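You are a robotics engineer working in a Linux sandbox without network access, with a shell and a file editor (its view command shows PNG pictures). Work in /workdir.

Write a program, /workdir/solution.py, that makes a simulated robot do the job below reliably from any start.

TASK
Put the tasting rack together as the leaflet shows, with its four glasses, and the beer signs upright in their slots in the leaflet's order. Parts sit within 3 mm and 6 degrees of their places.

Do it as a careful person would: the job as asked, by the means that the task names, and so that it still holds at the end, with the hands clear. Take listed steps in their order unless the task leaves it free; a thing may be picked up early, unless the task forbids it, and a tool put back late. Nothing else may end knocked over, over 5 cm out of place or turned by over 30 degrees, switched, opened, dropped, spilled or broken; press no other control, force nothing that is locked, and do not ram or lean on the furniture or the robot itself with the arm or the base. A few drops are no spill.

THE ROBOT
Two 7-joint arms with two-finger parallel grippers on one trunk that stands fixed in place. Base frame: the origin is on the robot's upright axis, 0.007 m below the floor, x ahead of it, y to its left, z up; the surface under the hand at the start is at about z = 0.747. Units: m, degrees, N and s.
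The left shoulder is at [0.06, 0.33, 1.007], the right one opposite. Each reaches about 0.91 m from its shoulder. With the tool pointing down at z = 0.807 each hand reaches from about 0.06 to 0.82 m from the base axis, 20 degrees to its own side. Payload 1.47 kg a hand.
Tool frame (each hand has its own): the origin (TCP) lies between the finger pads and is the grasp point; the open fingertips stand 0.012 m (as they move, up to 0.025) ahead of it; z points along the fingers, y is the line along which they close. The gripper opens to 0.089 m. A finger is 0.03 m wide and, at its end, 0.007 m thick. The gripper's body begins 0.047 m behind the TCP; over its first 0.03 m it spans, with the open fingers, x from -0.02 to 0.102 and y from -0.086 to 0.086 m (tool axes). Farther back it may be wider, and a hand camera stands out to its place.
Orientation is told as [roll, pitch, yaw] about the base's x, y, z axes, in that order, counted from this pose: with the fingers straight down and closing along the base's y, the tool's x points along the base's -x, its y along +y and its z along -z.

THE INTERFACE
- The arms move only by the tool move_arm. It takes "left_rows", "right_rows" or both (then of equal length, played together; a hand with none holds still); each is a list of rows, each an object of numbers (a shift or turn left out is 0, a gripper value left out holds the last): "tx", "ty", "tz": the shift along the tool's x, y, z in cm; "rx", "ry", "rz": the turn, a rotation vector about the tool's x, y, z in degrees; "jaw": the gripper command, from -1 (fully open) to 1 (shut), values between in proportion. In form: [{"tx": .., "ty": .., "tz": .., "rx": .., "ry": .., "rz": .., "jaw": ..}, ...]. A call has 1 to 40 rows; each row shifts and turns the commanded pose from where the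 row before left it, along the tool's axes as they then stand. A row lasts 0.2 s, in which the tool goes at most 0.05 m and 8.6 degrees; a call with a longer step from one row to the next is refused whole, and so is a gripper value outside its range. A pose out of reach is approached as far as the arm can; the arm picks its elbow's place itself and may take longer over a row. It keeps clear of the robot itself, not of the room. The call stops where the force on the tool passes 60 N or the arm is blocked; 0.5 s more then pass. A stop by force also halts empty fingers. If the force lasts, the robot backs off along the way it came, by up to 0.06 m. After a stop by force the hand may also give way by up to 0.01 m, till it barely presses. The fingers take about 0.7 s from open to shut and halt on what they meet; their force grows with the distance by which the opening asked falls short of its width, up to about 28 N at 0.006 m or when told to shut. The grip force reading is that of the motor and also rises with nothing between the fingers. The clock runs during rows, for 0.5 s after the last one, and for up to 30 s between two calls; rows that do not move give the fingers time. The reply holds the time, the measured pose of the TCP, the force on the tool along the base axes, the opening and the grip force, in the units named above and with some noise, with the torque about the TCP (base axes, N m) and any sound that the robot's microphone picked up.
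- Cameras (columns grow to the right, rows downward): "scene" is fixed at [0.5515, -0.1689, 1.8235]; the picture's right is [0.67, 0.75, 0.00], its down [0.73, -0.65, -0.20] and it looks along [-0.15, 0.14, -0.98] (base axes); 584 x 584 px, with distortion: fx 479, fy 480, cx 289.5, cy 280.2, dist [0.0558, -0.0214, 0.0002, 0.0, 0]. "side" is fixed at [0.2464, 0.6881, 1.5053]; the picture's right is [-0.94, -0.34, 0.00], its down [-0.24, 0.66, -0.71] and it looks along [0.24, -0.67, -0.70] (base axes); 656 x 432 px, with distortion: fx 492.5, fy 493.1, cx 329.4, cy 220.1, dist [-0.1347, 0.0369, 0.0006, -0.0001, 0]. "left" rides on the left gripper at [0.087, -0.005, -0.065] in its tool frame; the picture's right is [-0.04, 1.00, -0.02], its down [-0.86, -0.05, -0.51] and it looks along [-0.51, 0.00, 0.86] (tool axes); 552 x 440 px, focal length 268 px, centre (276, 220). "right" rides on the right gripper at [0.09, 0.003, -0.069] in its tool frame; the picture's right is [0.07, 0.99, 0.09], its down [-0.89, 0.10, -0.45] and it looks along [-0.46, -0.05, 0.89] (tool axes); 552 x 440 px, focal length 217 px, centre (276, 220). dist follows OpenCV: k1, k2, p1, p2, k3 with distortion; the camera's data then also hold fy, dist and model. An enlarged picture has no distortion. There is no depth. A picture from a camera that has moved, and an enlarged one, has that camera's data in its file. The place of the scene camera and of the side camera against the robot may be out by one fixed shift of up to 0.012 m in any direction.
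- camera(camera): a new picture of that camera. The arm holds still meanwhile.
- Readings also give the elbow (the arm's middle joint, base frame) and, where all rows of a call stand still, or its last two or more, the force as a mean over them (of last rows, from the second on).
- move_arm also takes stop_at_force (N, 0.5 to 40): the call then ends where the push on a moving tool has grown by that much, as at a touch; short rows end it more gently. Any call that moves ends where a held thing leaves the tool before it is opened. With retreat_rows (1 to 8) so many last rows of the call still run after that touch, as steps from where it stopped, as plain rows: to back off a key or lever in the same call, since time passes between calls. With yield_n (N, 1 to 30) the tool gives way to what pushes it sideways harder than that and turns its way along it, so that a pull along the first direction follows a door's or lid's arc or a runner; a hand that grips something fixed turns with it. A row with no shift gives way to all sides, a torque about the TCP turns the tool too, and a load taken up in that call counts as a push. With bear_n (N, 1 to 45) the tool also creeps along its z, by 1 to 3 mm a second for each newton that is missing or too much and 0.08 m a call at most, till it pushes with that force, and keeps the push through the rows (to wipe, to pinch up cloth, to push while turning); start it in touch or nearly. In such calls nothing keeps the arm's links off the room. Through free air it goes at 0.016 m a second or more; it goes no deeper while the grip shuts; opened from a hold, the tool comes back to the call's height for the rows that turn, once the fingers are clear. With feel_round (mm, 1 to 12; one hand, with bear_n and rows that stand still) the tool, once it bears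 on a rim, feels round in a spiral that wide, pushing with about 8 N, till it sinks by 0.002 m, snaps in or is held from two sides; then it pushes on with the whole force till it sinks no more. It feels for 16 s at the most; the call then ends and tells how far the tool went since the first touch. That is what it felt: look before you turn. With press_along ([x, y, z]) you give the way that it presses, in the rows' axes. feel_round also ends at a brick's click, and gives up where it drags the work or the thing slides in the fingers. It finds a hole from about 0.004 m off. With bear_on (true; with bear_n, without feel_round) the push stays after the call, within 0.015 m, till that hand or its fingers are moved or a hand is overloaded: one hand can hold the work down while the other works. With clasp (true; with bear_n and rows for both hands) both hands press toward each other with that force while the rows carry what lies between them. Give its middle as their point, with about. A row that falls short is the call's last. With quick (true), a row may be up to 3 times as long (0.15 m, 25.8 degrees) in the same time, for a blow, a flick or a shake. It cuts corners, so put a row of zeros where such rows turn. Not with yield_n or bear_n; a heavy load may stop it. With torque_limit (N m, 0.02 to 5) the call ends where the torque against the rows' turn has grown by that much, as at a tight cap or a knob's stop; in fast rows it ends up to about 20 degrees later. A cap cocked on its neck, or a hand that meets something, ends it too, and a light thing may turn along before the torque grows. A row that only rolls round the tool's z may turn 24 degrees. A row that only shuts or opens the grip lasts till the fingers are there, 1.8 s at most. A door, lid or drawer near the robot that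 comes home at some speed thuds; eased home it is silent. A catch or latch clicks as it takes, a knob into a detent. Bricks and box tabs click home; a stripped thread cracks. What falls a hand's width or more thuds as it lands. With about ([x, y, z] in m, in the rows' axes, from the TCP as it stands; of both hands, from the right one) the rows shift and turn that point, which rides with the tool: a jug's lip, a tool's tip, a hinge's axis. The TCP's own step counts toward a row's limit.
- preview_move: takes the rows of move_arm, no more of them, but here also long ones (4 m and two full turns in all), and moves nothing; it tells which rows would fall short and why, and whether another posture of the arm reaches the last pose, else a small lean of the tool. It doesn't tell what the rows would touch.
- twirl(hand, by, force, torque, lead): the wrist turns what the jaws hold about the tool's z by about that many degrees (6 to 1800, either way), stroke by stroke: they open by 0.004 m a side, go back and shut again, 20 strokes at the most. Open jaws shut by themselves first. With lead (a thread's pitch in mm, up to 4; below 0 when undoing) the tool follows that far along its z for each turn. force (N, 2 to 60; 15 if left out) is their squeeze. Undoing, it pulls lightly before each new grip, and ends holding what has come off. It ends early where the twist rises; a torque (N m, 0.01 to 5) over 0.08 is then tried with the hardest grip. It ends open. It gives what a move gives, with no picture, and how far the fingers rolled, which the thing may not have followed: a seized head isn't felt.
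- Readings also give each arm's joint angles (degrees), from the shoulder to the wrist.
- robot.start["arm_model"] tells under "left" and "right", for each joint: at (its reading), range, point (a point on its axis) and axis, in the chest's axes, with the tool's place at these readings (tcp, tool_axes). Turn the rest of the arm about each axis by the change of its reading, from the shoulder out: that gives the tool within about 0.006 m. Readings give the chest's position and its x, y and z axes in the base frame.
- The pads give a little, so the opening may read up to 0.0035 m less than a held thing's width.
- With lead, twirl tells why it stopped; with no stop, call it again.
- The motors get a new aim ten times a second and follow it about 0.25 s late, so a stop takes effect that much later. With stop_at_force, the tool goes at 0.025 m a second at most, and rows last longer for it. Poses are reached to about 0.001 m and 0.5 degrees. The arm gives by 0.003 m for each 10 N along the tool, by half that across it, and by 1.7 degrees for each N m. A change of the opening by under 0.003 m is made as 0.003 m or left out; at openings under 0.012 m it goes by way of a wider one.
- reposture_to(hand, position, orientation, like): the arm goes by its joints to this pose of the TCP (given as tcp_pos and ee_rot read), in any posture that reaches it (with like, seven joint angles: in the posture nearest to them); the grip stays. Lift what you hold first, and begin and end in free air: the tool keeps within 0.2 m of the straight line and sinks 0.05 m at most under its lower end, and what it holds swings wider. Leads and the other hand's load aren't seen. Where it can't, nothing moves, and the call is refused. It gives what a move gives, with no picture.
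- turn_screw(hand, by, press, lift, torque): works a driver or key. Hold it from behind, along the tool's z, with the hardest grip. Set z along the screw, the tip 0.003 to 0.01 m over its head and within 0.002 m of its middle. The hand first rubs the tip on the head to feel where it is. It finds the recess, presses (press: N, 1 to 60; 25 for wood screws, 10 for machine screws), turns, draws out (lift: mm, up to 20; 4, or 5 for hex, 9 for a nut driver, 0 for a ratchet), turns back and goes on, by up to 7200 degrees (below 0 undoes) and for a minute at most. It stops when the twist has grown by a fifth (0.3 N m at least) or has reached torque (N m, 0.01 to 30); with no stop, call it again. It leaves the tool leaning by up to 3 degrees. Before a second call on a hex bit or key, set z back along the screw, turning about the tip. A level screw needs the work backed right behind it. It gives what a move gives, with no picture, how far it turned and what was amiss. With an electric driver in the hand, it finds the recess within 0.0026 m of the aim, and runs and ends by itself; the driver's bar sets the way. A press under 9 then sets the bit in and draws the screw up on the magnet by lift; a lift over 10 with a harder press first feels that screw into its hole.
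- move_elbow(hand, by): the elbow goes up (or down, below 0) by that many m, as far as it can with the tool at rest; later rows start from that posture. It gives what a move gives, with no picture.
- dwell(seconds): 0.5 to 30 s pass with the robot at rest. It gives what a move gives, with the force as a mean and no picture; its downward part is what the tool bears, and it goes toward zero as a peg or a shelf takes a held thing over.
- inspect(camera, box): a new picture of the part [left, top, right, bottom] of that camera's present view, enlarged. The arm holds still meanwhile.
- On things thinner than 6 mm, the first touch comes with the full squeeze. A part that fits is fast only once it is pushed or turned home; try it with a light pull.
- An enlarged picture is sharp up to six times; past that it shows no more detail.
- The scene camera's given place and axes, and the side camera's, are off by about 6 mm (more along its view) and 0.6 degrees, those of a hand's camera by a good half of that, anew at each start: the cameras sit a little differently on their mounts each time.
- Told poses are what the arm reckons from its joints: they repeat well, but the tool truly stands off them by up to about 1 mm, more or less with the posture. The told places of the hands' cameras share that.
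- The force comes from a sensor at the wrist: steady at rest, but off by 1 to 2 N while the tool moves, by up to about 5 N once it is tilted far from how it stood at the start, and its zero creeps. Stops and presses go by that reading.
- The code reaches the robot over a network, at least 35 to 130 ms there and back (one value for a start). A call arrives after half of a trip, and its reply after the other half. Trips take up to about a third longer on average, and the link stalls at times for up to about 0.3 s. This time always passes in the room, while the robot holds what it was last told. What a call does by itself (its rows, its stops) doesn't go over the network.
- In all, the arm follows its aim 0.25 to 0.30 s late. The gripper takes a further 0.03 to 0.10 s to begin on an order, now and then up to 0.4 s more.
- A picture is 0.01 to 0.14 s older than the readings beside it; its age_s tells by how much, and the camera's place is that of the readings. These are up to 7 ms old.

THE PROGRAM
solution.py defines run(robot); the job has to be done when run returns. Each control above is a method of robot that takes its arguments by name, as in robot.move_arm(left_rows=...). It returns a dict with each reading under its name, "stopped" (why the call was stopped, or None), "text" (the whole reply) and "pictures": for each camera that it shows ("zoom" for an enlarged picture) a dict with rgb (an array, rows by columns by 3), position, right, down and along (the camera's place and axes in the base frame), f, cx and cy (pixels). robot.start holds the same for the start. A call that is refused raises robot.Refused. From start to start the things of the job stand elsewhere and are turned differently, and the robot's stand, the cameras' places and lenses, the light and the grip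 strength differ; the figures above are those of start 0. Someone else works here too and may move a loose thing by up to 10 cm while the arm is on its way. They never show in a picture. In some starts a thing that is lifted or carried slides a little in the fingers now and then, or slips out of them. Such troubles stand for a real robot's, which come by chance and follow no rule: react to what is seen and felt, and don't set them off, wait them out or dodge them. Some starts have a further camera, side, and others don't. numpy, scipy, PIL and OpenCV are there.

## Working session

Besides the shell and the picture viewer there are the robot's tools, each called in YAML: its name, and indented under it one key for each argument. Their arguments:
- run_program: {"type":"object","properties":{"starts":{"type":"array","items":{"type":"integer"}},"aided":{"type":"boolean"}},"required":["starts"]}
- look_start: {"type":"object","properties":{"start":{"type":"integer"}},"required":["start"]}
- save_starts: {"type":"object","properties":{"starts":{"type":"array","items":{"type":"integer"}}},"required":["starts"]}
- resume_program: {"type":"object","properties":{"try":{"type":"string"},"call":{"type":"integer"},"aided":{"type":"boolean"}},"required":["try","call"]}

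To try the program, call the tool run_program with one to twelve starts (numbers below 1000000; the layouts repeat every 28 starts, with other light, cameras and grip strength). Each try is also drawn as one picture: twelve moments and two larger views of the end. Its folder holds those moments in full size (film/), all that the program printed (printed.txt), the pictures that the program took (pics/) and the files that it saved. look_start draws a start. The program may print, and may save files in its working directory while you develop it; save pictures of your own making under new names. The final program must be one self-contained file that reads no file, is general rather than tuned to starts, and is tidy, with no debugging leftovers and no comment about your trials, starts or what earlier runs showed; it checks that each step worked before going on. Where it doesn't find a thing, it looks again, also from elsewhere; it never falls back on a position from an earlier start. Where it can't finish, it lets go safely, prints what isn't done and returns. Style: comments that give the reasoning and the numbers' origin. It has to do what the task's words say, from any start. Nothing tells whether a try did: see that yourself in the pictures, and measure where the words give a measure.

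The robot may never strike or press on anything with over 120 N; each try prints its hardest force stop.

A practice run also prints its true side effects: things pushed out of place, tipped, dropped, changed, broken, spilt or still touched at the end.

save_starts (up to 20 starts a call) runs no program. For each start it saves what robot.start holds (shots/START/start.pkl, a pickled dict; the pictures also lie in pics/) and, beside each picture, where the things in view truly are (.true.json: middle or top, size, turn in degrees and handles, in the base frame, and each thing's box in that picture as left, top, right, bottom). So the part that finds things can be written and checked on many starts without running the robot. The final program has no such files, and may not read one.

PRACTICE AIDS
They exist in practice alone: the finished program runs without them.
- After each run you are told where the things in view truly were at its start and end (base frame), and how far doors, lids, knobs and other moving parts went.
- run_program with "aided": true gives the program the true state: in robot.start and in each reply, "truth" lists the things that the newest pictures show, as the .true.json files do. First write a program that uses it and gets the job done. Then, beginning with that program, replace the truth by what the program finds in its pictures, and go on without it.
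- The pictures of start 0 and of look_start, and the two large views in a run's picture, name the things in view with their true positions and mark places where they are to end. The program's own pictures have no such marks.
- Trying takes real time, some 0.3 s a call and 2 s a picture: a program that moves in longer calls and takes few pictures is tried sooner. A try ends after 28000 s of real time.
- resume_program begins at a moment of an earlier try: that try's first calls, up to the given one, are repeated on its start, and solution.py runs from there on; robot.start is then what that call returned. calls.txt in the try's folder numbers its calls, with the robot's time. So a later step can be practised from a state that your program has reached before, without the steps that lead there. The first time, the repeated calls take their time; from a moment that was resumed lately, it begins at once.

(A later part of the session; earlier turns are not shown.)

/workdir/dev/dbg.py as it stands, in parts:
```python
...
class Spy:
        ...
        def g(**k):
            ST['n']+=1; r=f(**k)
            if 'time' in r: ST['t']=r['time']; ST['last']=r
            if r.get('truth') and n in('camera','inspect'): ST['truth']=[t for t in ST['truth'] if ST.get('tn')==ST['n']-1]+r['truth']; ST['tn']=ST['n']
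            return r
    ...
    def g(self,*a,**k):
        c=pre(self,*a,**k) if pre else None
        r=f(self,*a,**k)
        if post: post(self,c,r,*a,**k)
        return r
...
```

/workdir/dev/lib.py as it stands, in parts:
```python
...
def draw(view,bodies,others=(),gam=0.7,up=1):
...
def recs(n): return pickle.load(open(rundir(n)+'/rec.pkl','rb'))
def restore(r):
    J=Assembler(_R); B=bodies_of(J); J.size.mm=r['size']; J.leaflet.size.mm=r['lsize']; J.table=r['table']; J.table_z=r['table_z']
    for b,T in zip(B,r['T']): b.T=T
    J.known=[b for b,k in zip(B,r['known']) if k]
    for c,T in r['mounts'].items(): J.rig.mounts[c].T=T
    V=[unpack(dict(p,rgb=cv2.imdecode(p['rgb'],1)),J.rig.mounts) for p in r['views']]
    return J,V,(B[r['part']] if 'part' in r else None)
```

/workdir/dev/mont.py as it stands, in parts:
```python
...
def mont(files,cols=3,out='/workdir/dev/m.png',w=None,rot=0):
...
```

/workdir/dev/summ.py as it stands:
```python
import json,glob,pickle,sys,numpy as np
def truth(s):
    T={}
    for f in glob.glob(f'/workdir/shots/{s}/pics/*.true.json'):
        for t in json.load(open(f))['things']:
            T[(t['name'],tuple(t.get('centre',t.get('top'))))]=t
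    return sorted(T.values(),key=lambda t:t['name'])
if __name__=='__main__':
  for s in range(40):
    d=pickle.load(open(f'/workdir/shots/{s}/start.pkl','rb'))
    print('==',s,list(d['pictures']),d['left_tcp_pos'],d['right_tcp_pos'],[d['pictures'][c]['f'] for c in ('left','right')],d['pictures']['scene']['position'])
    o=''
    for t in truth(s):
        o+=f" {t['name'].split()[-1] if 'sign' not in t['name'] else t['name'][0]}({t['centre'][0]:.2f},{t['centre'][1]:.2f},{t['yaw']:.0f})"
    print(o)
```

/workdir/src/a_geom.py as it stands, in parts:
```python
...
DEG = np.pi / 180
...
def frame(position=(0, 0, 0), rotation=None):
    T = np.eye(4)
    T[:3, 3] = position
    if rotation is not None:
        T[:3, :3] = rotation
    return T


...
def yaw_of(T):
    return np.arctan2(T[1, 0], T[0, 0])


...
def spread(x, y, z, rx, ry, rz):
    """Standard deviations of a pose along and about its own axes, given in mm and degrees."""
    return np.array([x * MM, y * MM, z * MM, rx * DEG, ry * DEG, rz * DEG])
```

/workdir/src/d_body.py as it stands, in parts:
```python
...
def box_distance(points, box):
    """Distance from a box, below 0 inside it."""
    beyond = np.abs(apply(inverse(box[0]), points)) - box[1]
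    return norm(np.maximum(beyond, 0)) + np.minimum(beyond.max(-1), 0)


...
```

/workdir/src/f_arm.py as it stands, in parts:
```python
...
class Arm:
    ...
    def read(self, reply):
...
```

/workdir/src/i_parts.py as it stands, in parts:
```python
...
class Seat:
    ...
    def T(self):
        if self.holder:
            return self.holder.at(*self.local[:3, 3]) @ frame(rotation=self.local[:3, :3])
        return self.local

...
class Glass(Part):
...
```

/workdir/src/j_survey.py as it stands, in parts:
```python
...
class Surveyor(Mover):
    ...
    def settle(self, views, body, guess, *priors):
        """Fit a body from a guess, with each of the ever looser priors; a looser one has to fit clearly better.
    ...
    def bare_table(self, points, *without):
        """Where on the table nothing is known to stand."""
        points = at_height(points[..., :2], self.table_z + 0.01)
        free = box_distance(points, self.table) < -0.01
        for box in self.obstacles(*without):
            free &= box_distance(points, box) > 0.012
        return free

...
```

run_program:
  starts: [28,29,30,31,32,33,34,35,37,38,39,64]
  aided: true

```text
start 28: the program ran to its end; ended at 452 s after 241 calls; force stops 0; side effects: none; picture: runs/021_start28/film.png
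truly, at the start (base frame, m): tasting paddle middle [0.46, -0.058, 0.756], turned -108.0 degrees; rack upright middle [0.407, -0.436, 0.786], turned 94.0 degrees; rack upright middle [0.509, -0.429, 0.786], turned 92.0 degrees; glass rail middle [0.635, -0.054, 0.764], turned -95.0 degrees; tasting glass middle [0.34, 0.001, 0.794], turned 124.0 degrees; tasting glass middle [0.396, 0.334, 0.794], turned 171.0 degrees; tasting glass middle [0.399, 0.172, 0.794], turned -103.0 degrees; tasting glass middle [0.667, 0.391, 0.794], turned 123.0 degrees; red beer sign middle [0.426, -0.352, 0.777], turned 94.0 degrees; green beer sign middle [0.373, -0.355, 0.777], turned 94.0 degrees; yellow beer sign middle [0.479, -0.348, 0.777], turned 94.0 degrees; black beer sign middle [0.533, -0.345, 0.777], turned 94.0 degrees; slotted block middle [0.455, -0.386, 0.756], turned -86.0 degrees; wooden rest middle [0.613, -0.017, 0.752], turned -110.0 degrees
truly, at the end (base frame, m): tasting paddle middle [0.46, -0.058, 0.756], turned -108.0 degrees; rack upright middle [0.54, 0.118, 0.786], turned 72.0 degrees; rack upright middle [0.447, -0.168, 0.786], turned 72.0 degrees; glass rail middle [0.494, -0.025, 0.812], turned -108.0 degrees; tasting glass middle [0.525, 0.071, 0.813], turned 135.0 degrees; tasting glass middle [0.484, -0.057, 0.813], turned -177.0 degrees; tasting glass middle [0.504, 0.008, 0.813], turned -91.0 degrees; tasting glass middle [0.463, -0.122, 0.813], turned 136.0 degrees; red beer sign middle [0.469, 0.09, 0.777], turned 72.0 degrees; green beer sign middle [0.448, 0.025, 0.777], turned 72.0 degrees; yellow beer sign middle [0.428, -0.039, 0.777], turned 72.0 degrees; black beer sign middle [0.407, -0.104, 0.777], turned 72.0 degrees; wooden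 rest middle [0.613, -0.017, 0.752], turned -110.0 degrees; rack leaflet middle [0.821, -0.102, 0.89], turned -99.0 degrees; slotted block middle [0.455, -0.386, 0.756], turned -86.0 degrees
The rack is complete.
OK bygr u[(0.3), (0.3)] r[(1.1)] s[(0.5), (0.7), (1.4), (1.4)] g[(1.3), (1.3), (1.1), (1.1)]

start 29: the program ran to its end; ended at 126 s after 58 calls; force stops 0; side effects: none; picture: runs/021_start29/film.png
truly, at the start (base frame, m): tasting paddle middle [0.45, 0.063, 0.749], turned 81.0 degrees; rack upright middle [0.385, -0.348, 0.779], turned 86.0 degrees; rack upright middle [0.487, -0.355, 0.779], turned 86.0 degrees; glass rail middle [0.579, 0.124, 0.758], turned 107.0 degrees; tasting glass middle [0.287, 0.117, 0.787], turned -171.0 degrees; tasting glass middle [0.489, 0.472, 0.787], turned 28.0 degrees; tasting glass middle [0.391, 0.385, 0.787], turned 105.0 degrees; tasting glass middle [0.632, 0.336, 0.787], turned -2.0 degrees; red beer sign middle [0.416, -0.268, 0.771], turned 86.0 degrees; green beer sign middle [0.363, -0.264, 0.771], turned 86.0 degrees; yellow beer sign middle [0.521, -0.276, 0.771], turned -94.0 degrees; black beer sign middle [0.468, -0.272, 0.771], turned -94.0 degrees; wooden rest middle [0.577, 0.102, 0.746], turned -99.0 degrees; slotted block middle [0.439, -0.306, 0.749], turned -94.0 degrees
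truly, at the end (base frame, m): tasting paddle middle [0.45, 0.063, 0.749], turned 81.0 degrees; rack upright middle [0.385, -0.348, 0.779], turned 86.0 degrees; rack upright middle [0.487, -0.355, 0.779], turned 86.0 degrees; glass rail middle [0.579, 0.124, 0.758], turned 107.0 degrees; tasting glass middle [0.287, 0.117, 0.787], turned -171.0 degrees; tasting glass middle [0.489, 0.472, 0.787], turned 28.0 degrees; tasting glass middle [0.391, 0.385, 0.787], turned 105.0 degrees; tasting glass middle [0.632, 0.336, 0.787], turned -2.0 degrees; red beer sign middle [0.416, -0.268, 0.771], turned 86.0 degrees; green beer sign middle [0.363, -0.264, 0.771], turned 86.0 degrees; yellow beer sign middle [0.521, -0.276, 0.771], turned -94.0 degrees; black beer sign middle [0.468, -0.272, 0.771], turned -94.0 degrees; slotted block middle [0.439, -0.306, 0.749], turned -94.0 degrees; rack leaflet middle [0.777, -0.019, 0.867], turned -85.0 degrees; wooden rest middle [0.577, 0.102, 0.746], turned -99.0 degrees
Giving up: the fourth glass cannot be found.
Not in place: upright, upright, rail, sign, sign, sign, sign, glass, glass, glass, glass.
BAD brgg u[(460.7), (436.9)] r[(178.6)] s[(297.1), (296.1), (295.8), (305.5)] g[(228.3), (161.9), (96.6), (38.1)]

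start 30: the program ran to its end; ended at 470 s after 249 calls; force stops 0; side effects: none; picture: runs/021_start30/film.png
truly, at the start (base frame, m): tasting paddle middle [0.465, 0.016, 0.75], turned 91.0 degrees; rack upright middle [0.479, -0.383, 0.779], turned 53.0 degrees; rack upright middle [0.558, -0.441, 0.779], turned 53.0 degrees; glass rail middle [0.688, -0.043, 0.759], turned -80.0 degrees; tasting glass middle [0.483, 0.257, 0.787], turned -97.0 degrees; tasting glass middle [0.37, 0.328, 0.787], turned 50.0 degrees; tasting glass middle [0.675, 0.312, 0.787], turned -39.0 degrees; tasting glass middle [0.756, 0.211, 0.787], turned -140.0 degrees; red beer sign middle [0.627, -0.394, 0.771], turned 53.0 degrees; green beer sign middle [0.504, -0.303, 0.771], turned 53.0 degrees; yellow beer sign middle [0.586, -0.364, 0.771], turned 53.0 degrees; black beer sign middle [0.545, -0.333, 0.771], turned 53.0 degrees; slotted block middle [0.545, -0.376, 0.75], turned -127.0 degrees; wooden rest middle [0.681, -0.047, 0.747], turned -83.0 degrees
truly, at the end (base frame, m): tasting paddle middle [0.466, 0.016, 0.75], turned 92.0 degrees; rack upright middle [0.451, -0.168, 0.779], turned 92.0 degrees; rack upright middle [0.444, 0.12, 0.779], turned 91.0 degrees; glass rail middle [0.448, -0.023, 0.804], turned -89.0 degrees; tasting glass middle [0.448, -0.056, 0.805], turned -95.0 degrees; tasting glass middle [0.45, -0.122, 0.804], turned -8.0 degrees; tasting glass middle [0.448, 0.009, 0.805], turned -38.0 degrees; tasting glass middle [0.445, 0.074, 0.805], turned -138.0 degrees; red beer sign middle [0.505, -0.12, 0.771], turned 92.0 degrees; green beer sign middle [0.504, -0.056, 0.771], turned 92.0 degrees; yellow beer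 sign middle [0.502, 0.01, 0.771], turned 92.0 degrees; black beer sign middle [0.5, 0.075, 0.771], turned 92.0 degrees; wooden rest middle [0.681, -0.047, 0.747], turned -83.0 degrees; slotted block middle [0.545, -0.376, 0.75], turned -127.0 degrees
The rack is complete.
OK bygr u[(0.1), (0.1)] r[(1.5)] s[(0.3), (0.2), (1.0), (0.3)] g[(0.8), (1.5), (0.9), (0.5)]

start 31: the program ran to its end; ended at 568 s after 315 calls; force stops 0; side effects: none; picture: runs/021_start31/film.png
truly, at the start (base frame, m): tasting paddle middle [0.512, 0.086, 0.751], turned -100.0 degrees; rack upright middle [0.509, -0.377, 0.782], turned 100.0 degrees; rack upright middle [0.615, -0.36, 0.782], turned 100.0 degrees; glass rail middle [0.643, 0.059, 0.76], turned 82.0 degrees; tasting glass middle [0.47, 0.426, 0.79], turned -142.0 degrees; tasting glass middle [0.666, 0.392, 0.79], turned -121.0 degrees; tasting glass middle [0.799, 0.213, 0.79], turned 56.0 degrees; tasting glass middle [0.866, 0.368, 0.79], turned -154.0 degrees; yellow beer sign middle [0.63, -0.27, 0.773], turned 100.0 degrees; green beer sign middle [0.465, -0.298, 0.773], turned 100.0 degrees; red beer sign middle [0.52, -0.289, 0.773], turned -80.0 degrees; black beer sign middle [0.575, -0.279, 0.773], turned -80.0 degrees; slotted block middle [0.554, -0.321, 0.751], turned -80.0 degrees
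truly, at the end (base frame, m): tasting paddle middle [0.511, 0.086, 0.751], turned -100.0 degrees; rack upright middle [0.566, 0.279, 0.782], turned -100.0 degrees; rack upright middle [0.514, -0.03, 0.782], turned 80.0 degrees; glass rail middle [0.54, 0.125, 0.81], turned 80.0 degrees; tasting glass middle [0.559, 0.228, 0.81], turned -152.0 degrees; tasting glass middle [0.547, 0.159, 0.81], turned 144.0 degrees; tasting glass middle [0.535, 0.091, 0.81], turned 106.0 degrees; tasting glass middle [0.523, 0.021, 0.81], turned -103.0 degrees; yellow beer sign middle [0.499, 0.239, 0.773], turned 80.0 degrees; green beer sign middle [0.486, 0.17, 0.773], turned 80.0 degrees; red beer sign middle [0.475, 0.1, 0.773], turned -100.0 degrees; black beer sign middle [0.463, 0.03, 0.773], turned -100.0 degrees; slotted block middle [0.554, -0.321, 0.751], turned -81.0 degrees; rack leaflet middle [0.861, -0.076, 0.885], turned -96.0 degrees; wooden rest middle [0.654, 0.042, 0.747], turned -87.0 degrees
Looking again: the left arm stopped: stopped in row 6 (left hand): the held thing left the tool; the commanded pose is now the measured one.
The rack is complete.
OK brgy u[(1.4), (1.4)] r[(0.6)] s[(1.0), (0.6), (1.5), (0.8)] g[(1.3), (1.8), (1.6), (1.9)]

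start 32: the program ran to its end; ended at 460 s after 251 calls; force stops 0; side effects: none; picture: runs/021_start32/film.png
truly, at the start (base frame, m): tasting paddle middle [0.5, 0.117, 0.755], turned -97.0 degrees; rack upright middle [0.426, -0.241, 0.784], turned 97.0 degrees; rack upright middle [0.523, -0.23, 0.784], turned 97.0 degrees; glass rail middle [0.666, -0.028, 0.765], turned 80.0 degrees; tasting glass middle [0.78, 0.399, 0.791], turned 32.0 degrees; tasting glass middle [0.421, 0.301, 0.791], turned 148.0 degrees; tasting glass middle [0.628, 0.244, 0.791], turned 103.0 degrees; tasting glass middle [0.649, 0.429, 0.791], turned 104.0 degrees; red beer sign middle [0.49, -0.155, 0.776], turned -83.0 degrees; green beer sign middle [0.541, -0.149, 0.776], turned -83.0 degrees; yellow beer sign middle [0.44, -0.161, 0.776], turned 97.0 degrees; black beer sign middle [0.39, -0.167, 0.776], turned 97.0 degrees; slotted block middle [0.469, -0.192, 0.755], turned -83.0 degrees; wooden rest middle [0.666, -0.028, 0.753], turned -100.0 degrees
truly, at the end (base frame, m): tasting paddle middle [0.501, 0.117, 0.755], turned -97.0 degrees; rack upright middle [0.543, 0.294, 0.784], turned 83.0 degrees; rack upright middle [0.508, 0.012, 0.784], turned 83.0 degrees; glass rail middle [0.526, 0.153, 0.809], turned 83.0 degrees; tasting glass middle [0.523, 0.122, 0.809], turned 85.0 degrees; tasting glass middle [0.515, 0.057, 0.809], turned 137.0 degrees; tasting glass middle [0.538, 0.248, 0.809], turned 96.0 degrees; tasting glass middle [0.53, 0.184, 0.809], turned 103.0 degrees; red beer sign middle [0.483, 0.255, 0.776], turned -97.0 degrees; green beer sign middle [0.475, 0.192, 0.776], turned -98.0 degrees; yellow beer sign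 middle [0.467, 0.128, 0.776], turned 83.0 degrees; black beer sign middle [0.459, 0.064, 0.776], turned 82.0 degrees; wooden rest middle [0.667, -0.028, 0.753], turned -100.0 degrees; slotted block middle [0.469, -0.192, 0.755], turned -83.0 degrees; rack leaflet middle [0.853, 0.016, 0.871], turned -93.0 degrees
The rack is complete.
OK bygr u[(0.2), (0.2)] r[(0.7)] s[(0.6), (0.6), (0.6), (0.6)] g[(1.4), (1.7), (1.1), (1.0)]

start 33: the program ran to its end; ended at 199 s after 115 calls; force stops 0; side effects: none; picture: runs/021_start33/film.png
truly, at the start (base frame, m): tasting paddle middle [0.463, -0.012, 0.743], turned -75.0 degrees; rack upright middle [0.584, -0.352, 0.772], turned 94.0 degrees; rack upright middle [0.682, -0.345, 0.772], turned 94.0 degrees; glass rail middle [0.649, -0.009, 0.749], turned 90.0 degrees; tasting glass middle [0.609, 0.29, 0.78], turned -39.0 degrees; tasting glass middle [0.293, 0.408, 0.78], turned -24.0 degrees; tasting glass middle [0.315, 0.226, 0.78], turned 78.0 degrees; tasting glass middle [0.469, 0.392, 0.78], turned -146.0 degrees; red beer sign middle [0.704, -0.265, 0.764], turned 94.0 degrees; green beer sign middle [0.602, -0.272, 0.764], turned -86.0 degrees; yellow beer sign middle [0.551, -0.275, 0.764], turned -86.0 degrees; black beer sign middle [0.653, -0.269, 0.764], turned 94.0 degrees; wooden rest middle [0.619, 0.018, 0.74], turned -87.0 degrees; rack leaflet middle [0.803, 0.132, 0.861], turned -85.0 degrees
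truly, at the end (base frame, m): tasting paddle middle [0.463, -0.012, 0.743], turned -74.0 degrees; rack upright middle [0.433, 0.17, 0.772], turned 105.0 degrees; rack upright middle [0.51, -0.106, 0.772], turned 105.0 degrees; glass rail middle [0.472, 0.032, 0.797], turned 106.0 degrees; tasting glass middle [0.609, 0.29, 0.78], turned -39.0 degrees; tasting glass middle [0.293, 0.408, 0.78], turned -24.0 degrees; tasting glass middle [0.315, 0.226, 0.78], turned 78.0 degrees; tasting glass middle [0.469, 0.392, 0.78], turned -146.0 degrees; red beer sign middle [0.704, -0.266, 0.764], turned 94.0 degrees; green beer sign middle [0.602, -0.272, 0.764], turned -86.0 degrees; yellow beer sign middle [0.551, -0.276, 0.764], turned -86.0 degrees; black beer sign middle [0.653, -0.269, 0.764], turned 94.0 degrees; slotted block middle [0.63, -0.305, 0.743], turned -86.0 degrees; wooden rest middle [0.619, 0.018, 0.74], turned -87.0 degrees; rack leaflet middle [0.803, 0.132, 0.861], turned -85.0 degrees
CRASH IndexError('list index out of range')
BAD yyyy u[(0.5), (0.5)] r[(0.8)] s[(226.4), (289.8), (353.7), (417.7)] g[(340.8), (279.7), (220.6), (165.7)]

start 34: the program ran to its end; ended at 506 s after 266 calls; force stops 0; side effects: none; picture: runs/021_start34/film.png
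truly, at the start (base frame, m): tasting paddle middle [0.452, 0.122, 0.759], turned -89.0 degrees; rack upright middle [0.5, -0.246, 0.79], turned 64.0 degrees; rack upright middle [0.596, -0.289, 0.79], turned 66.0 degrees; glass rail middle [0.589, 0.151, 0.768], turned 106.0 degrees; tasting glass middle [0.392, 0.538, 0.798], turned 3.0 degrees; tasting glass middle [0.603, 0.387, 0.798], turned -52.0 degrees; tasting glass middle [0.503, 0.419, 0.798], turned -95.0 degrees; tasting glass middle [0.318, 0.338, 0.798], turned -77.0 degrees; red beer sign middle [0.507, -0.157, 0.781], turned 66.0 degrees; green beer sign middle [0.657, -0.223, 0.781], turned 66.0 degrees; yellow beer sign middle [0.557, -0.179, 0.781], turned -114.0 degrees; black beer sign middle [0.607, -0.201, 0.781], turned -114.0 degrees; slotted block middle [0.567, -0.224, 0.759], turned -114.0 degrees; wooden rest middle [0.597, 0.134, 0.756], turned -91.0 degrees
truly, at the end (base frame, m): tasting paddle middle [0.452, 0.122, 0.759], turned -89.0 degrees; rack upright middle [0.471, 0.318, 0.79], turned 90.0 degrees; rack upright middle [0.475, 0.011, 0.79], turned 91.0 degrees; glass rail middle [0.473, 0.164, 0.817], turned 91.0 degrees; tasting glass middle [0.475, 0.059, 0.817], turned 4.0 degrees; tasting glass middle [0.472, 0.267, 0.817], turned -51.0 degrees; tasting glass middle [0.475, 0.129, 0.817], turned -94.0 degrees; tasting glass middle [0.473, 0.198, 0.817], turned -136.0 degrees; red beer sign middle [0.413, 0.268, 0.781], turned 91.0 degrees; green beer sign middle [0.414, 0.199, 0.781], turned 91.0 degrees; yellow beer sign middle [0.415, 0.129, 0.781], turned -89.0 degrees; black beer sign middle [0.416, 0.06, 0.781], turned -89.0 degrees; wooden rest middle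 [0.597, 0.134, 0.756], turned -91.0 degrees; slotted block middle [0.567, -0.224, 0.759], turned -114.0 degrees; rack leaflet middle [0.815, 0.159, 0.891], turned -94.0 degrees
The rack is complete.
OK bygr u[(0.5), (0.5)] r[(1.2)] s[(0.9), (0.8), (0.9), (0.7)] g[(1.5), (1.8), (1.3), (1.7)]

start 35: the program ran to its end; ended at 502 s after 274 calls; force stops 0; side effects: none; picture: runs/021_start35/film.png
truly, at the start (base frame, m): tasting paddle middle [0.542, 0.134, 0.744], turned -80.0 degrees; rack upright middle [0.673, -0.269, 0.772], turned 123.0 degrees; rack upright middle [0.753, -0.216, 0.772], turned 123.0 degrees; glass rail middle [0.667, 0.081, 0.754], turned 81.0 degrees; tasting glass middle [0.451, 0.544, 0.78], turned -91.0 degrees; tasting glass middle [0.571, 0.482, 0.78], turned -173.0 degrees; tasting glass middle [0.419, 0.173, 0.78], turned 168.0 degrees; tasting glass middle [0.499, 0.368, 0.78], turned 23.0 degrees; red beer sign middle [0.65, -0.192, 0.764], turned 123.0 degrees; green beer sign middle [0.608, -0.219, 0.764], turned 123.0 degrees; yellow beer sign middle [0.733, -0.137, 0.764], turned -57.0 degrees; black beer sign middle [0.692, -0.164, 0.764], turned -57.0 degrees; wooden rest middle [0.678, 0.083, 0.742], turned -80.0 degrees; slotted block middle [0.689, -0.206, 0.744], turned -57.0 degrees; rack leaflet middle [0.839, 0.254, 0.87], turned -76.0 degrees
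truly, at the end (base frame, m): tasting paddle middle [0.543, 0.134, 0.744], turned -80.0 degrees; rack upright middle [0.531, 0.313, 0.772], turned 100.0 degrees; rack upright middle [0.579, 0.037, 0.772], turned 100.0 degrees; glass rail middle [0.555, 0.174, 0.797], turned 100.0 degrees; tasting glass middle [0.571, 0.08, 0.797], turned -81.0 degrees; tasting glass middle [0.55, 0.204, 0.797], turned -163.0 degrees; tasting glass middle [0.539, 0.267, 0.797], turned 179.0 degrees; tasting glass middle [0.561, 0.142, 0.797], turned 34.0 degrees; red beer sign middle [0.486, 0.26, 0.764], turned 100.0 degrees; green beer sign middle [0.496, 0.197, 0.764], turned 100.0 degrees; yellow beer sign middle [0.508, 0.134, 0.764], turned -80.0 degrees; black beer sign middle [0.519, 0.072, 0.764], turned -80.0 degrees; rack leaflet middle [0.839, 0.254, 0.87], turned -76.0 degrees; wooden rest middle [0.678, 0.083, 0.742], turned -80.0 degrees; slotted block middle [0.689, -0.206, 0.744], turned -57.0 degrees
Looking again: the glass is not where it should be.
The rack is complete.
OK bygr u[(0.9), (0.9)] r[(1.1)] s[(1.0), (1.0), (1.1), (1.2)] g[(1.9), (2.1), (2.1), (1.1)]

start 37: the program ran to its end; ended at 494 s after 267 calls; force stops 0; side effects: none; picture: runs/021_start37/film.png
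truly, at the start (base frame, m): tasting paddle middle [0.549, 0.047, 0.743], turned -83.0 degrees; rack upright middle [0.62, -0.327, 0.774], turned 99.0 degrees; rack upright middle [0.726, -0.311, 0.774], turned 99.0 degrees; glass rail middle [0.67, 0.066, 0.753], turned 93.0 degrees; tasting glass middle [0.537, 0.319, 0.783], turned 138.0 degrees; tasting glass middle [0.612, 0.372, 0.783], turned -149.0 degrees; tasting glass middle [0.406, 0.198, 0.783], turned 89.0 degrees; tasting glass middle [0.416, 0.345, 0.783], turned 126.0 degrees; red beer sign middle [0.632, -0.239, 0.766], turned 99.0 degrees; green beer sign middle [0.687, -0.23, 0.766], turned 99.0 degrees; yellow beer sign middle [0.743, -0.221, 0.766], turned 99.0 degrees; black beer sign middle [0.577, -0.247, 0.766], turned 99.0 degrees; slotted block middle [0.666, -0.271, 0.743], turned -81.0 degrees; wooden rest middle [0.686, 0.076, 0.74], turned -77.0 degrees
truly, at the end (base frame, m): tasting paddle middle [0.549, 0.047, 0.743], turned -83.0 degrees; rack upright middle [0.547, 0.248, 0.774], turned -83.0 degrees; rack upright middle [0.583, -0.064, 0.774], turned 97.0 degrees; glass rail middle [0.565, 0.092, 0.802], turned 97.0 degrees; tasting glass middle [0.57, 0.057, 0.802], turned 144.0 degrees; tasting glass middle [0.561, 0.127, 0.802], turned -142.0 degrees; tasting glass middle [0.577, -0.015, 0.802], turned 95.0 degrees; tasting glass middle [0.553, 0.198, 0.802], turned 129.0 degrees; red beer sign middle [0.493, 0.191, 0.766], turned 96.0 degrees; green beer sign middle [0.502, 0.12, 0.766], turned 97.0 degrees; yellow beer sign middle [0.51, 0.05, 0.766], turned 96.0 degrees; black beer sign middle [0.518, -0.021, 0.766], turned 97.0 degrees; wooden rest middle [0.686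, 0.076, 0.74], turned -77.0 degrees; rack leaflet middle [0.883, 0.194, 0.87], turned -92.0 degrees; slotted block middle [0.666, -0.271, 0.743], turned -81.0 degrees
Looking again: the glass is not where it should be.
The rack is complete.
OK bygr u[(0.9), (0.9)] r[(1.1)] s[(0.7), (0.6), (0.8), (0.3)] g[(1.4), (1.0), (0.4), (0.5)]

start 38: the program ran to its end; ended at 452 s after 247 calls; force stops 0; side effects: none; picture: runs/021_start38/film.png
truly, at the start (base frame, m): tasting paddle middle [0.514, 0.052, 0.743], turned -97.0 degrees; rack upright middle [0.397, -0.368, 0.774], turned 103.0 degrees; rack upright middle [0.5, -0.345, 0.774], turned 103.0 degrees; glass rail middle [0.653, 0.079, 0.753], turned 73.0 degrees; tasting glass middle [0.373, 0.165, 0.782], turned -114.0 degrees; tasting glass middle [0.474, 0.435, 0.782], turned 102.0 degrees; tasting glass middle [0.556, 0.348, 0.782], turned 66.0 degrees; tasting glass middle [0.674, 0.38, 0.782], turned -180.0 degrees; red beer sign middle [0.51, -0.256, 0.765], turned 103.0 degrees; green beer sign middle [0.35, -0.293, 0.765], turned 103.0 degrees; yellow beer sign middle [0.457, -0.268, 0.765], turned 103.0 degrees; black beer sign middle [0.403, -0.28, 0.765], turned 103.0 degrees; slotted block middle [0.438, -0.31, 0.743], turned -77.0 degrees; wooden rest middle [0.655, 0.064, 0.74], turned -94.0 degrees; rack leaflet middle [0.816, -0.02, 0.871], turned -100.0 degrees
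truly, at the end (base frame, m): tasting paddle middle [0.514, 0.052, 0.743], turned -97.0 degrees; rack upright middle [0.559, 0.243, 0.774], turned -97.0 degrees; rack upright middle [0.522, -0.061, 0.774], turned 83.0 degrees; glass rail middle [0.541, 0.091, 0.801], turned 83.0 degrees; tasting glass middle [0.554, 0.193, 0.801], turned -122.0 degrees; tasting glass middle [0.529, -0.013, 0.801], turned 95.0 degrees; tasting glass middle [0.547, 0.125, 0.801], turned 59.0 degrees; tasting glass middle [0.536, 0.055, 0.801], turned 173.0 degrees; red beer sign middle [0.494, 0.201, 0.765], turned 82.0 degrees; green beer sign middle [0.486, 0.133, 0.765], turned 83.0 degrees; yellow beer sign middle [0.478, 0.064, 0.765], turned 83.0 degrees; black beer sign middle [0.469, -0.005, 0.765], turned 83.0 degrees; wooden rest middle [0.654, 0.064, 0.74], turned -94.0 degrees; rack leaflet middle [0.816, -0.02, 0.871], turned -100.0 degrees; slotted block middle [0.438, -0.31, 0.743], turned -77.0 degrees
The rack is complete.
OK bygr u[(0.6), (0.6)] r[(1.0)] s[(1.2), (0.7), (1.1), (1.1)] g[(1.6), (1.8), (2.3), (1.3)]

start 39: the program ran to its end; ended at 744 s after 382 calls; force stops 0; side effects: none; picture: runs/021_start39/film.png
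truly, at the start (base frame, m): tasting paddle middle [0.544, 0.017, 0.753], turned -103.0 degrees; rack upright middle [0.536, -0.321, 0.781], turned -96.0 degrees; rack upright middle [0.629, -0.333, 0.781], turned 82.0 degrees; glass rail middle [0.715, 0.045, 0.762], turned 61.0 degrees; tasting glass middle [0.749, 0.264, 0.788], turned 130.0 degrees; tasting glass middle [0.547, 0.347, 0.788], turned -112.0 degrees; tasting glass middle [0.46, 0.227, 0.788], turned 25.0 degrees; tasting glass middle [0.65, 0.394, 0.788], turned 5.0 degrees; red beer sign middle [0.616, -0.256, 0.773], turned -98.0 degrees; green beer sign middle [0.52, -0.243, 0.773], turned 82.0 degrees; yellow beer sign middle [0.568, -0.249, 0.773], turned 82.0 degrees; black beer sign middle [0.665, -0.262, 0.773], turned -98.0 degrees; slotted block middle [0.588, -0.285, 0.753], turned -98.0 degrees; wooden rest middle [0.691, 0.036, 0.751], turned -104.0 degrees
truly, at the end (base frame, m): tasting paddle middle [0.546, 0.015, 0.753], turned -103.0 degrees; rack upright middle [0.604, 0.18, 0.781], turned -103.0 degrees; rack upright middle [0.542, -0.086, 0.781], turned 77.0 degrees; glass rail middle [0.573, 0.046, 0.805], turned 77.0 degrees; tasting glass middle [0.566, 0.017, 0.805], turned 148.0 degrees; tasting glass middle [0.595, 0.137, 0.805], turned -125.0 degrees; tasting glass middle [0.581, 0.077, 0.805], turned 12.0 degrees; tasting glass middle [0.553, -0.044, 0.805], turned -2.0 degrees; red beer sign middle [0.543, 0.15, 0.773], turned -104.0 degrees; green beer sign middle [0.529, 0.089, 0.773], turned 77.0 degrees; yellow beer sign middle [0.515, 0.029, 0.773], turned 77.0 degrees; black beer sign middle [0.501, -0.031, 0.773], turned -103.0 degrees; wooden rest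 middle [0.689, 0.036, 0.751], turned -104.0 degrees; slotted block middle [0.587, -0.285, 0.753], turned -97.0 degrees; rack leaflet middle [0.923, 0.045, 0.886], turned -96.0 degrees
Looking again: the right arm stopped: stopped in row 9 (right hand): the held thing left the tool; the commanded pose is now the measured one.
Looking again: the right arm stopped: stopped in row 19 (right hand): the arm was blocked (forearm on something outside); the commanded pose is now the measured one.
Looking again: the right arm stopped: stopped in row 1 (right hand): the arm was blocked (forearm on something outside); the commanded pose is now the measured one.
Looking again: the glass does not go in.
The rack is complete.
BAD bygr u[(0.1), (0.1)] r[(1.2)] s[(0.4), (0.3), (0.3), (1.1)] g[(1.3), (0.1), (1.0), (1.0)]

start 64: the program ran to its end; ended at 200 s after 117 calls; force stops 0; side effects: none; picture: runs/021_start64/film.png
truly, at the start (base frame, m): tasting paddle middle [0.409, -0.033, 0.743], turned -84.0 degrees; rack upright middle [0.348, -0.466, 0.772], turned 110.0 degrees; rack upright middle [0.442, -0.431, 0.772], turned 110.0 degrees; glass rail middle [0.656, -0.203, 0.749], turned -79.0 degrees; tasting glass middle [0.432, 0.317, 0.781], turned 89.0 degrees; tasting glass middle [0.555, 0.243, 0.781], turned 21.0 degrees; tasting glass middle [0.607, 0.351, 0.781], turned 21.0 degrees; tasting glass middle [0.709, 0.165, 0.781], turned -105.0 degrees; red beer sign middle [0.343, -0.382, 0.764], turned 110.0 degrees; green beer sign middle [0.392, -0.364, 0.764], turned -70.0 degrees; yellow beer sign middle [0.294, -0.4, 0.764], turned -70.0 degrees; black beer sign middle [0.441, -0.347, 0.764], turned 110.0 degrees; slotted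 block middle [0.38, -0.406, 0.743], turned -70.0 degrees; wooden rest middle [0.619, -0.142, 0.741], turned -100.0 degrees; rack leaflet middle [0.85, -0.125, 0.871], turned -95.0 degrees
truly, at the end (base frame, m): tasting paddle middle [0.409, -0.033, 0.743], turned -84.0 degrees; rack upright middle [0.348, -0.466, 0.772], turned 110.0 degrees; rack upright middle [0.442, -0.431, 0.772], turned 110.0 degrees; glass rail middle [0.656, -0.203, 0.749], turned -79.0 degrees; tasting glass middle [0.432, 0.317, 0.781], turned 89.0 degrees; tasting glass middle [0.555, 0.243, 0.781], turned 21.0 degrees; tasting glass middle [0.607, 0.351, 0.781], turned 21.0 degrees; tasting glass middle [0.709, 0.165, 0.781], turned -105.0 degrees; red beer sign middle [0.343, -0.382, 0.764], turned 110.0 degrees; green beer sign middle [0.392, -0.364, 0.764], turned -70.0 degrees; yellow beer sign middle [0.294, -0.4, 0.764], turned -70.0 degrees; black beer sign middle [0.441, -0.347, 0.764], turned 110.0 degrees; wooden rest middle [0.619, -0.142, 0.741], turned -100.0 degrees; rack leaflet middle [0.85, -0.125, 0.871], turned -95.0 degrees; slotted block middle [0.38, -0.406, 0.743], turned -70.0 degrees
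Giving up: the block cannot be found.
Not in place: upright, upright, rail, sign, sign, sign, sign, glass, glass, glass, glass.
BAD bbbg u[(403.2), (445.5)] r[(334.8)] s[(304.3), (285.9), (276.9), (275.6)] g[(266.3), (306.1), (349.6), (395.7)]
```

```bash
cd /workdir && grep -v '^ *[0-9]* *[0-9]*     [lr] ' runs/021_start29/log.txt | cut -c1-220 | tail -30; echo; grep -v '^ *[0-9]* *[0-9]*     [lr] ' runs/021_start64/log.txt | cut -c1-220 | tail -50; tail -32 runs/021_start33/log.txt | cut -c1-200
```

```text
   1     1     repost l [-43.567 -20.584  41.667 120.18   13.954  75.893 158.   ] [-42.7 -20.4  41.1 120.3  13.5  75.6 158.5] [0.462 0.294 1.037]
   2     3     repost l [-19.234 -15.861  21.419 120.444   5.952  74.448 158.   ] [-19.5 -16.   21.7 120.6   6.   74.2 158.1] [0.462 0.294 1.037]
   3     4     repost l [  5.099 -14.615   0.    120.473   0.004  74.141 158.   ] [  3.8 -14.8   1.2 120.7   0.2  74.  158. ] [0.462 0.295 1.038]
   3     4 first_look#0 True 3 
   9    19     repost l [40.585 21.531  0.    84.325  1.022 90.397 46.16 ] [40.  21.6  0.8 84.3  0.8 90.4 46.4] [ 0.445 -0.006  0.983]
  21    47     repost r [ 48.68  -17.325  -0.    140.206  -6.791  28.121 -20.123] [ 47.7 -17.3   1.  140.2  -6.2  28.1 -20.5] [0.381 0.026 1.003]
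  25    54 gauged True 10 size 0.9869 z 0.7399 wob [0.2 0.2 0.2 0.  0.  0. ]
  30    62 find_holder#1 True 6 ('block', array([ 0.44 , -0.306,  0.758]), 'lean 0', [('l', '0.00/0'), ('r', '0.95/41'), ('s', '0.46/17'), ('l', '0.00/0'), ('r', '1.00/64'), ('s', '0.00/0')], array([ 0.9,  0.3, -0. ]))
  31    71     repost l [  -1.617    1.829    0.     102.798   -0.049   75.457 -121.62 ] [  15.7    1.9  -17.7  102.9    0.5   75.4 -122.1] [0.548 0.344 1.04 ]
  33    75     repost r [ 5.283 17.304 -0.    82.88   0.178 79.68  65.263] [ 5.2 17.3  0.1 82.9  0.  79.7 65.3] [ 0.622 -0.278  1.04 ]
  36    75    guess#2 0.71 [0.579 0.124 0.764] [0. 0. 1.] lrs [ 0.1 -0.4 -0.1]
  36    75 FOUND rail [0.579 0.124 0.764] [0. 0. 1.] [ 0.1 -0.4 -0.1]
  36    75 find_glasses#3 False 6 
  40    87 find_glasses#4 False 6 
  45    98 find_glasses#5 False 6 
  50   109 find_glasses#6 False 6 
  55   120 find_glasses#7 False 6 
  55   120 MISHAP the fourth glass cannot be found
  55   120 cpu 42.776016069
  55   120 VERDICT BAD brgg u[(460.7), (436.9)] r[(178.6)] s[(297.1), (296.1), (295.8), (305.5)] g[(228.3), (161.9), (96.6), (38.1)]

   1     2     repost r [  63.061  -16.683  -49.909  120.658  -13.557   70.746 -158.   ] [  61.2  -15.9  -48.4  120.6  -12.7   70.7 -158.9] [ 0.48  -0.275  1.009]
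   2     3     repost r [  35.322  -11.227  -25.643  120.748   -5.263   69.476 -158.   ] [  34.4  -11.3  -24.7  120.9   -5.2   69.4 -158.4] [ 0.481 -0.274  1.009]
   3     4     repost r [   7.583   -9.969    0.     120.695   -0.103   69.277 -158.   ] [   8.8  -10.    -1.1  120.7   -0.3   69.1 -157.8] [ 0.481 -0.274  1.009]
   3     4 first_look#0 True 3 
   6    12     repost l [ 49.784  11.209  14.88  101.098 -28.747  79.089 -69.336] [ 47.   11.4  18.  101.1 -29.3  79.3 -69. ] [ 0.371 -0.066  0.992]
   7    13     repost l [ 63.267  10.819   0.    101.337 -26.152  77.948 -71.164] [ 60.2  10.8   3.3 101.3 -26.7  78.1 -70.8] [ 0.371 -0.066  0.993]
  19    34     repost r [ 32.364 -33.146  15.278 147.985   8.744  35.112 -30.464] [ 32.5 -33.1  15.1 148.    8.6  35.1 -30.5] [ 0.344 -0.023  1.024]
  20    35     repost r [ 48.528 -31.977  -0.    148.032  -6.657  34.95  -19.022] [ 47.8 -31.9   0.6 148.1  -6.   34.8 -19.6] [ 0.344 -0.023  1.023]
  25    44 gauged False 8 size 0.8681 z 0.7517 wob [1.2 2.1 1.2 0.3 0.2 0.1]
  28    44 first_look#1 True 3 
  29    50     repost l [ 19.773   1.346   0.    117.544  -0.341  61.054  79.753] [ 38.8   1.5 -19.2 117.5   0.2  61.1  79.2] [0.506 0.171 0.954]
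  36    68     repost r [ 19.217  18.324  -0.     87.413 -24.335  80.274 125.441] [ 20.1  18.2  -1.1  87.7 -24.   80.1 125.2] [ 0.608 -0.24   1.016]
  41    76     repost r [ 13.463  -3.988   0.    125.325  -5.635  29.613 -21.789] [ 11.4  -3.9   2.1 125.4  -5.5  29.5 -21.8] [ 0.598 -0.207  1.012]
  43    80 gauged False 1 size 0.7616 z 0.7537 wob [0. 0. 0. 0. 0. 0.]
  46    80 first_look#2 True 3 
  47    85     repost l [ 28.649  31.289  -0.     73.035  -0.144  75.635 118.498] [ 29.2  31.5  -0.8  72.7   0.4  76.  118.4] [0.608 0.031 0.974]
  49    87     repost l [ 33.015  25.508  -0.     81.815  15.302  76.812 106.804] [ 32.2  25.6   1.   81.7  15.   76.9 107.1] [ 0.518 -0.038  0.977]
  53    92     repost l [38.981 28.258  0.    75.873 13.091 83.761 81.214] [38.2 28.2  1.1 76.  12.6 83.5 81.6] [ 0.476 -0.076  0.982]
  57    96     repost l [ 48.42   40.839   0.     51.979   0.397 101.775  28.401] [ 46.6  40.9   3.5  51.9  -1.6 101.7  29.4] [ 0.45  -0.112  0.997]
  59    99     repost l [50.312 31.536 -0.    67.704  0.403 88.998  9.026] [49.3 31.5  1.5 67.7 -0.3 89.   9.4] [ 0.434 -0.124  0.996]
  64   106     repost l [ 55.636  17.731   0.     91.823  -2.08   64.654 -36.202] [ 54.9  17.7   0.8  91.9  -2.3  64.6 -36.1] [ 0.398 -0.152  0.991]
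  70   119     repost l [20.415 37.673  0.    68.375 -0.012 73.728 65.332] [20.5 37.7  0.1 68.3 -0.3 73.7 65.5] [0.667 0.103 0.94 ]
  73   124     repost r [ 52.621 -17.871  -0.    139.537  -6.274  29.308 -20.439] [ 52.3 -17.9   0.3 139.6  -6.5  29.2 -20.4] [0.355 0.046 1.01 ]
  79   136 gauged False 2 size 0.7910 z 0.7503 wob [0.2 0.  0.1 0.  0.  0. ]
  86   145     repost r [ 30.447 -17.953  -0.    126.303 -13.274  68.758 128.722] [ 28.8 -18.2   1.5 126.6 -12.9  68.3 128.3] [ 0.427 -0.168  1.03 ]
  89   147 find_holder#3 False 6 ('block', array([ 0.346, -0.418,  0.765]), 'lean 0', [('l', '0.00/0'), ('r', '0.00/0'), ('s', '0.83/15'), ('l', '0.44/14'), ('r', '0.33/54'), ('s', '0.46/50')], array([-34.1, -12.4,  14.6
  90   154     repost r [ -9.197 -10.635   0.    114.54   -0.103  76.283 125.901] [ -5.2 -10.7  -3.6 114.6  -0.8  76.2 126.5] [ 0.478 -0.398  1.05 ]
  95   162 find_holder#4 False 6 ('block', array([0.893, 0.041, 0.765]), 'lean 0', [('l', '0.24/21'), ('r', '0.00/0'), ('s', '0.20/10'), ('r', '0.00/0'), ('l', '0.34/17'), ('s', '0.37/10')], '')
  96   166     repost r [25.431 21.135  0.    75.745 -0.095 83.377 25.316] [24.7 21.1  0.9 75.8 -0.4 83.3 25.6] [ 0.583 -0.082  1.05 ]
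 101   174 find_holder#5 False 6 ('block', array([ 0.871, -0.304,  0.765]), 'lean 0', [('r', '0.00/0'), ('l', '0.00/0'), ('s', '0.00/0'), ('r', '0.31/22'), ('l', '0.00/0'), ('s', '0.42/14')], array([490.8, 101.9,  14.6])
 102   177     repost r [-20.6    27.16   -0.     66.814  -0.013  86.159 129.376] [-19.5  27.1  -1.6  67.    0.5  86.1 129.2] [ 0.624 -0.542  1.05 ]
 107   187 find_holder#6 False 6 ('block', array([ 0.864, -0.311,  0.765]), 'lean 0', [('r', '0.18/34'), ('l', '0.00/0'), ('s', '1.00/13'), ('r', '0.00/0'), ('r', '0.00/0'), ('s', '1.00/8')], array([483.6,  95.3,  14.6])
 110   193     repost r [ 18.445 -12.816  15.666 116.086   3.828  75.983 -57.196] [ 18.4 -12.8  15.7 116.1   3.8  75.9 -57.2] [ 0.397 -0.084  1.051]
 111   194     repost r [ 35.99  -12.293  -0.    116.115   0.277  75.853 -54.103] [ 35.2 -12.4   0.7 116.2   0.4  75.8 -54.2] [ 0.397 -0.084  1.051]
 114   197 find_holder#7 False 6 ('block', array([0.88 , 0.042, 0.765]), 'lean 0', [('r', '0.00/0'), ('r', '0.00/0'), ('s', '1.00/12'), ('l', '0.32/28'), ('r', '0.00/0'), ('s', '1.00/12')], array([499.7, 448.5,  14.6]))
 114   197 MISHAP the block cannot be found
 114   197 cpu 32.497088903
 114   197 VERDICT BAD bbbg u[(403.2), (445.5)] r[(334.8)] s[(304.3), (285.9), (276.9), (275.6)] g[(266.3), (306.1), (349.6), (395.7)]
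 110   196     r 3 [ 0.704 -0.265  0.813] e [ 0.   0.  -0.1] w9.9 F [ 0.1 -0.3 -0.3] M [0.05, 0.01, 0.0] spin 268 elb 39 edge 158 j3 18 gap 402   
 111   197     r 6 [ 0.704 -0.265  0.868] e [ 0.2 -0.1  0.1] w9.9 F [ 0.1 -0.4 -0.6] M [0.06, 0.03, 0.0] spin 268 elb 36 edge 161 j3 19 gap 402   
 112   199     r 3 [ 0.704 -0.265  0.869] e [ 0.3  0.2 -0.4] w88.8 F [-0.1 -0.2 -0.5] M [0.04, 0.0, 0.0] spin 268 elb 36 edge 161 j3 19 gap 402   
 112   199 Traceback (most recent call last):
  File "solution.py", line 2577, in run
    try: _run(Spy(robot))
         ~~~~^^^^^^^^^^^^
  File "solution.py", line 2469, in run
    job.assemble()
    ~~~~~~~~~~~~^^
  File "solution.py", line 2437, in assemble
    self.install_all(far_first(zip(self.signs, [Seat(paddle.at(x, SLOT_Y), paddle) for x in STATIONS])))
    ~~~~~~~~~~~~~~~~^^^^^^^^^^^^^^^^^^^^^^^^^^^^^^^^^^^^^^^^^^^^^^^^^^^^^^^^^^^^^^^^^^^^^^^^^^^^^^^^^^^^
  File "solution.py", line 2413, in install_all
    for part, seat in [place for place in places if not self.install(*place)]:
                                                        ~~~~~~~~~~~~^^^^^^^^
  File "solution.py", line 2400, in install
    self.bring(part, leg)
    ~~~~~~~~~~^^^^^^^^^^^
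  File "solution.py", line 2363, in bring
    self.pick(arm, part, grasp)
    ~~~~~~~~~^^^^^^^^^^^^^^^^^^
  File "solution.py", line 2295, in pick
    arm.follow(straight(arm.command, goal, 0.003) if arm.load else [], stop_at_force=20)
    ~~~~~~~~~~^^^^^^^^^^^^^^^^^^^^^^^^^^^^^^^^^^^^^^^^^^^^^^^^^^^^^^^^^^^^^^^^^^^^^^^^^^
  File "solution.py", line 2506, in follow
    log('   ',self.side[0],len(poses),np.round(self.tool[:3,3],4),'e',mmdeg(inverse(poses[-1])@self.tool)[:3],'w%.1f'%(self.width/MM),'F',self.force,'M',L[self.side+'_wrist_torque'],'spin %.0f'%(p.spi
                                                                                    ~~~~~^^^^
IndexError: list index out of range

 112   199 cpu 27.182811651999998
 112   199 VERDICT BAD yyyy u[(0.5), (0.5)] r[(0.8)] s[(226.4), (289.8), (353.7), (417.7)] g[(340.8), (279.7), (220.6), (165.7)]
```

```bash
cd /workdir && cat dev/d.sh; dev/d.sh 021_start39 230 | head -80
```

```text
#!/bin/bash
grep -E "DROP|MISHAP|PLAN.*RELAY|INSTALLED.*False|FOUND|fallen#|blocked|Trace" runs/$1/log.txt | grep -v "on purpose" | sed -E 's/array//g; s/ +/ /g; s/, /,/g' | cut -c1-${2:-150}
 33 73 FOUND rail [0.715 0.045 0.768] [0. 0. 1.] [0.4 0.2 0.2]
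 68 138 MISHAP the right arm stopped: stopped in row 9 (right hand): the held thing left the tool; the commanded pose is now the measured one
 80 154 fallen#16 0.14
 86 154 FOUND upright [ 0.596 -0.242 0.781] [0.6 0.8 0. ] [ 0.3 -0.7 -0.9]
 86 154 PLAN upright 13.74 right w62 (90,45,90) [15. 18. 19.] from [ 0.596 -0.242 0.781] to [0.418 0.079 0.772] None RELAY
 103 213 r 23 [0.416 0.037 0.89 ] e [ 49.8 -0.9 -32.3] w88.7 F [0.4 0.2 0. ] M [0.05,-0.07,-0.01] spin 262 elb 169 edge -17 j3 78 gap 89 stopped in row 19 (right hand): the arm was blocked (forearm on someth 
 103 213 MISHAP the right arm stopped: stopped in row 19 (right hand): the arm was blocked (forearm on something outside); the commanded pose is now the measured one
 107 216 FOUND upright [0.417 0.081 0.771] [ 1. -0. 0.] [ 0. -0.5 -0.6]
 110 222 r 1 [0.415 0.052 0.875] e [20.9 -3. 2.7] w88.7 F [0.3 0.2 0.2] M [0.03,-0.08,-0.01] spin 269 elb 172 edge -4 j3 72 gap 86 stopped in row 1 (right hand): the arm was blocked (forearm on somethi 
 110 222 MISHAP the right arm stopped: stopped in row 1 (right hand): the arm was blocked (forearm on something outside); the commanded pose is now the measured one
 126 239 FOUND upright [0.417 0.08 0.771] [ 1. -0. 0.] [ 0.3 -1. -0.6]
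 349 684 MISHAP the glass does not go in
 357 700 FOUND glass [0.651 0.396 0.743] [0. 0. 1.] [ 0.7 1. -1.7]
```

```bash
cd /workdir && cat dev/mont.py && cat > /tmp/t.py <<'E'
exec(open('/workdir/dev/lib.py').read())
R=recs('21_29')
TG=[[0.287,0.117],[0.489,0.472],[0.391,0.385],[0.632,0.336]]
ims=[]
for k in (3,4,5,6,7):
    J,V,p=restore(R[k])
    print(k,'table',J.table[0][:2,3],yaw_of(J.table[0])/DEG,J.table[1],[np.round(g.T[:2,3],3) for g in J.glasses if g in J.known])
    for t in TG:
        P=np.array([*t,J.table_z]); g=Glass(J.size)
        print('   ',t,J.bare_table(P[None],J.rest),box_distance(P,J.table),J.settle(V,g,frame(P),spread(3,3,0,0,0,0)))
    if k==3: ims=[draw(v,[J.paddle,J.rail]) for v in V]
mont(ims,3)
E
python3 /tmp/t.py
```

```text
import sys
from PIL import Image, ImageDraw
def mont(files,cols=3,out='/workdir/dev/m.png',w=None,rot=0):
    ims=[Image.open(f).convert('RGB') if isinstance(f,str) else Image.fromarray(f) for f in files]
    if rot: ims=[i.rotate(rot,expand=True) for i in ims]
    if w: ims=[i.resize((w,int(i.height*w/i.width)),Image.LANCZOS) for i in ims]
    W=max(i.width for i in ims); H=max(i.height for i in ims)
    M=Image.new('RGB',(W*min(cols,len(ims)),H*((len(ims)+cols-1)//cols)))
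    for k,i in enumerate(ims):
        M.paste(i,(W*(k%cols),H*(k//cols)))
        if isinstance(files[k],str): ImageDraw.Draw(M).text((W*(k%cols)+2,H*(k//cols)+2),'/'.join(files[k].replace('/pics','').split('/')[-2:]),fill=(255,255,0))
    M.save(out)
if __name__=='__main__':
    a=sys.argv[1:]; kw={}
    while a[0].startswith('-'):
        kw[a[0][1:]]=int(a[1]); a=a[2:]
    mont(a,**kw)
3 table [0.5753 0.072 ] -1.0 [0.356 0.624 2.   ] []
    [0.287, 0.117] [ True] -0.0669143569567221 0.6024810220807725
    [0.489, 0.472] [ True] -0.22553766113835166 0.5188410713947963
    [0.391, 0.385] [ True] -0.16622127232779482 0.5598767136349732
    [0.632, 0.336] [ True] -0.3039602652240881 0.5509154788297216
4 table [0.5753 0.072 ] -1.0 [0.356 0.624 2.   ] []
    [0.287, 0.117] [ True] -0.0669143569567221 0.5280939283644746
    [0.489, 0.472] [ True] -0.22553766113835166 0.5705882759102895
    [0.391, 0.385] [ True] -0.16622127232779482 0.5717906141837248
    [0.632, 0.336] [ True] -0.3039602652240881 0.5208962651925103
5 table [0.5753 0.072 ] -1.0 [0.356 0.624 2.   ] [array([0.276, 0.109])]
    [0.287, 0.117] [False] -0.0669143569567221 0.8746384435441008
    [0.489, 0.472] [ True] -0.22553766113835166 0.5948231300462715
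    [0.391, 0.385] [ True] -0.16622127232779482 0.5604547755256426
    [0.632, 0.336] [ True] -0.3039602652240881 0.6140127455749376
6 table [0.5753 0.072 ] -1.0 [0.356 0.624 2.   ] [array([0.276, 0.109]), array([0.633, 0.336]), array([0.489, 0.472])]
    [0.287, 0.117] [False] -0.0669143569567221 0.6864665396111383
    [0.489, 0.472] [False] -0.22553766113835166 0.5736786323011476
    [0.391, 0.385] [ True] -0.16622127232779482 0.5787473986246379
    [0.632, 0.336] [False] -0.3039602652240881 0.6237098544753812
7 table [0.5753 0.072 ] -1.0 [0.356 0.624 2.   ] [array([0.276, 0.109]), array([0.633, 0.336]), array([0.489, 0.472])]
    [0.287, 0.117] [False] -0.0669143569567221 0.7073927736527711
    [0.489, 0.472] [False] -0.22553766113835166 0.5059309654864802
    [0.391, 0.385] [ True] -0.16622127232779482 0.603406060321864
    [0.632, 0.336] [False] -0.3039602652240881 0.5806916169791748
```

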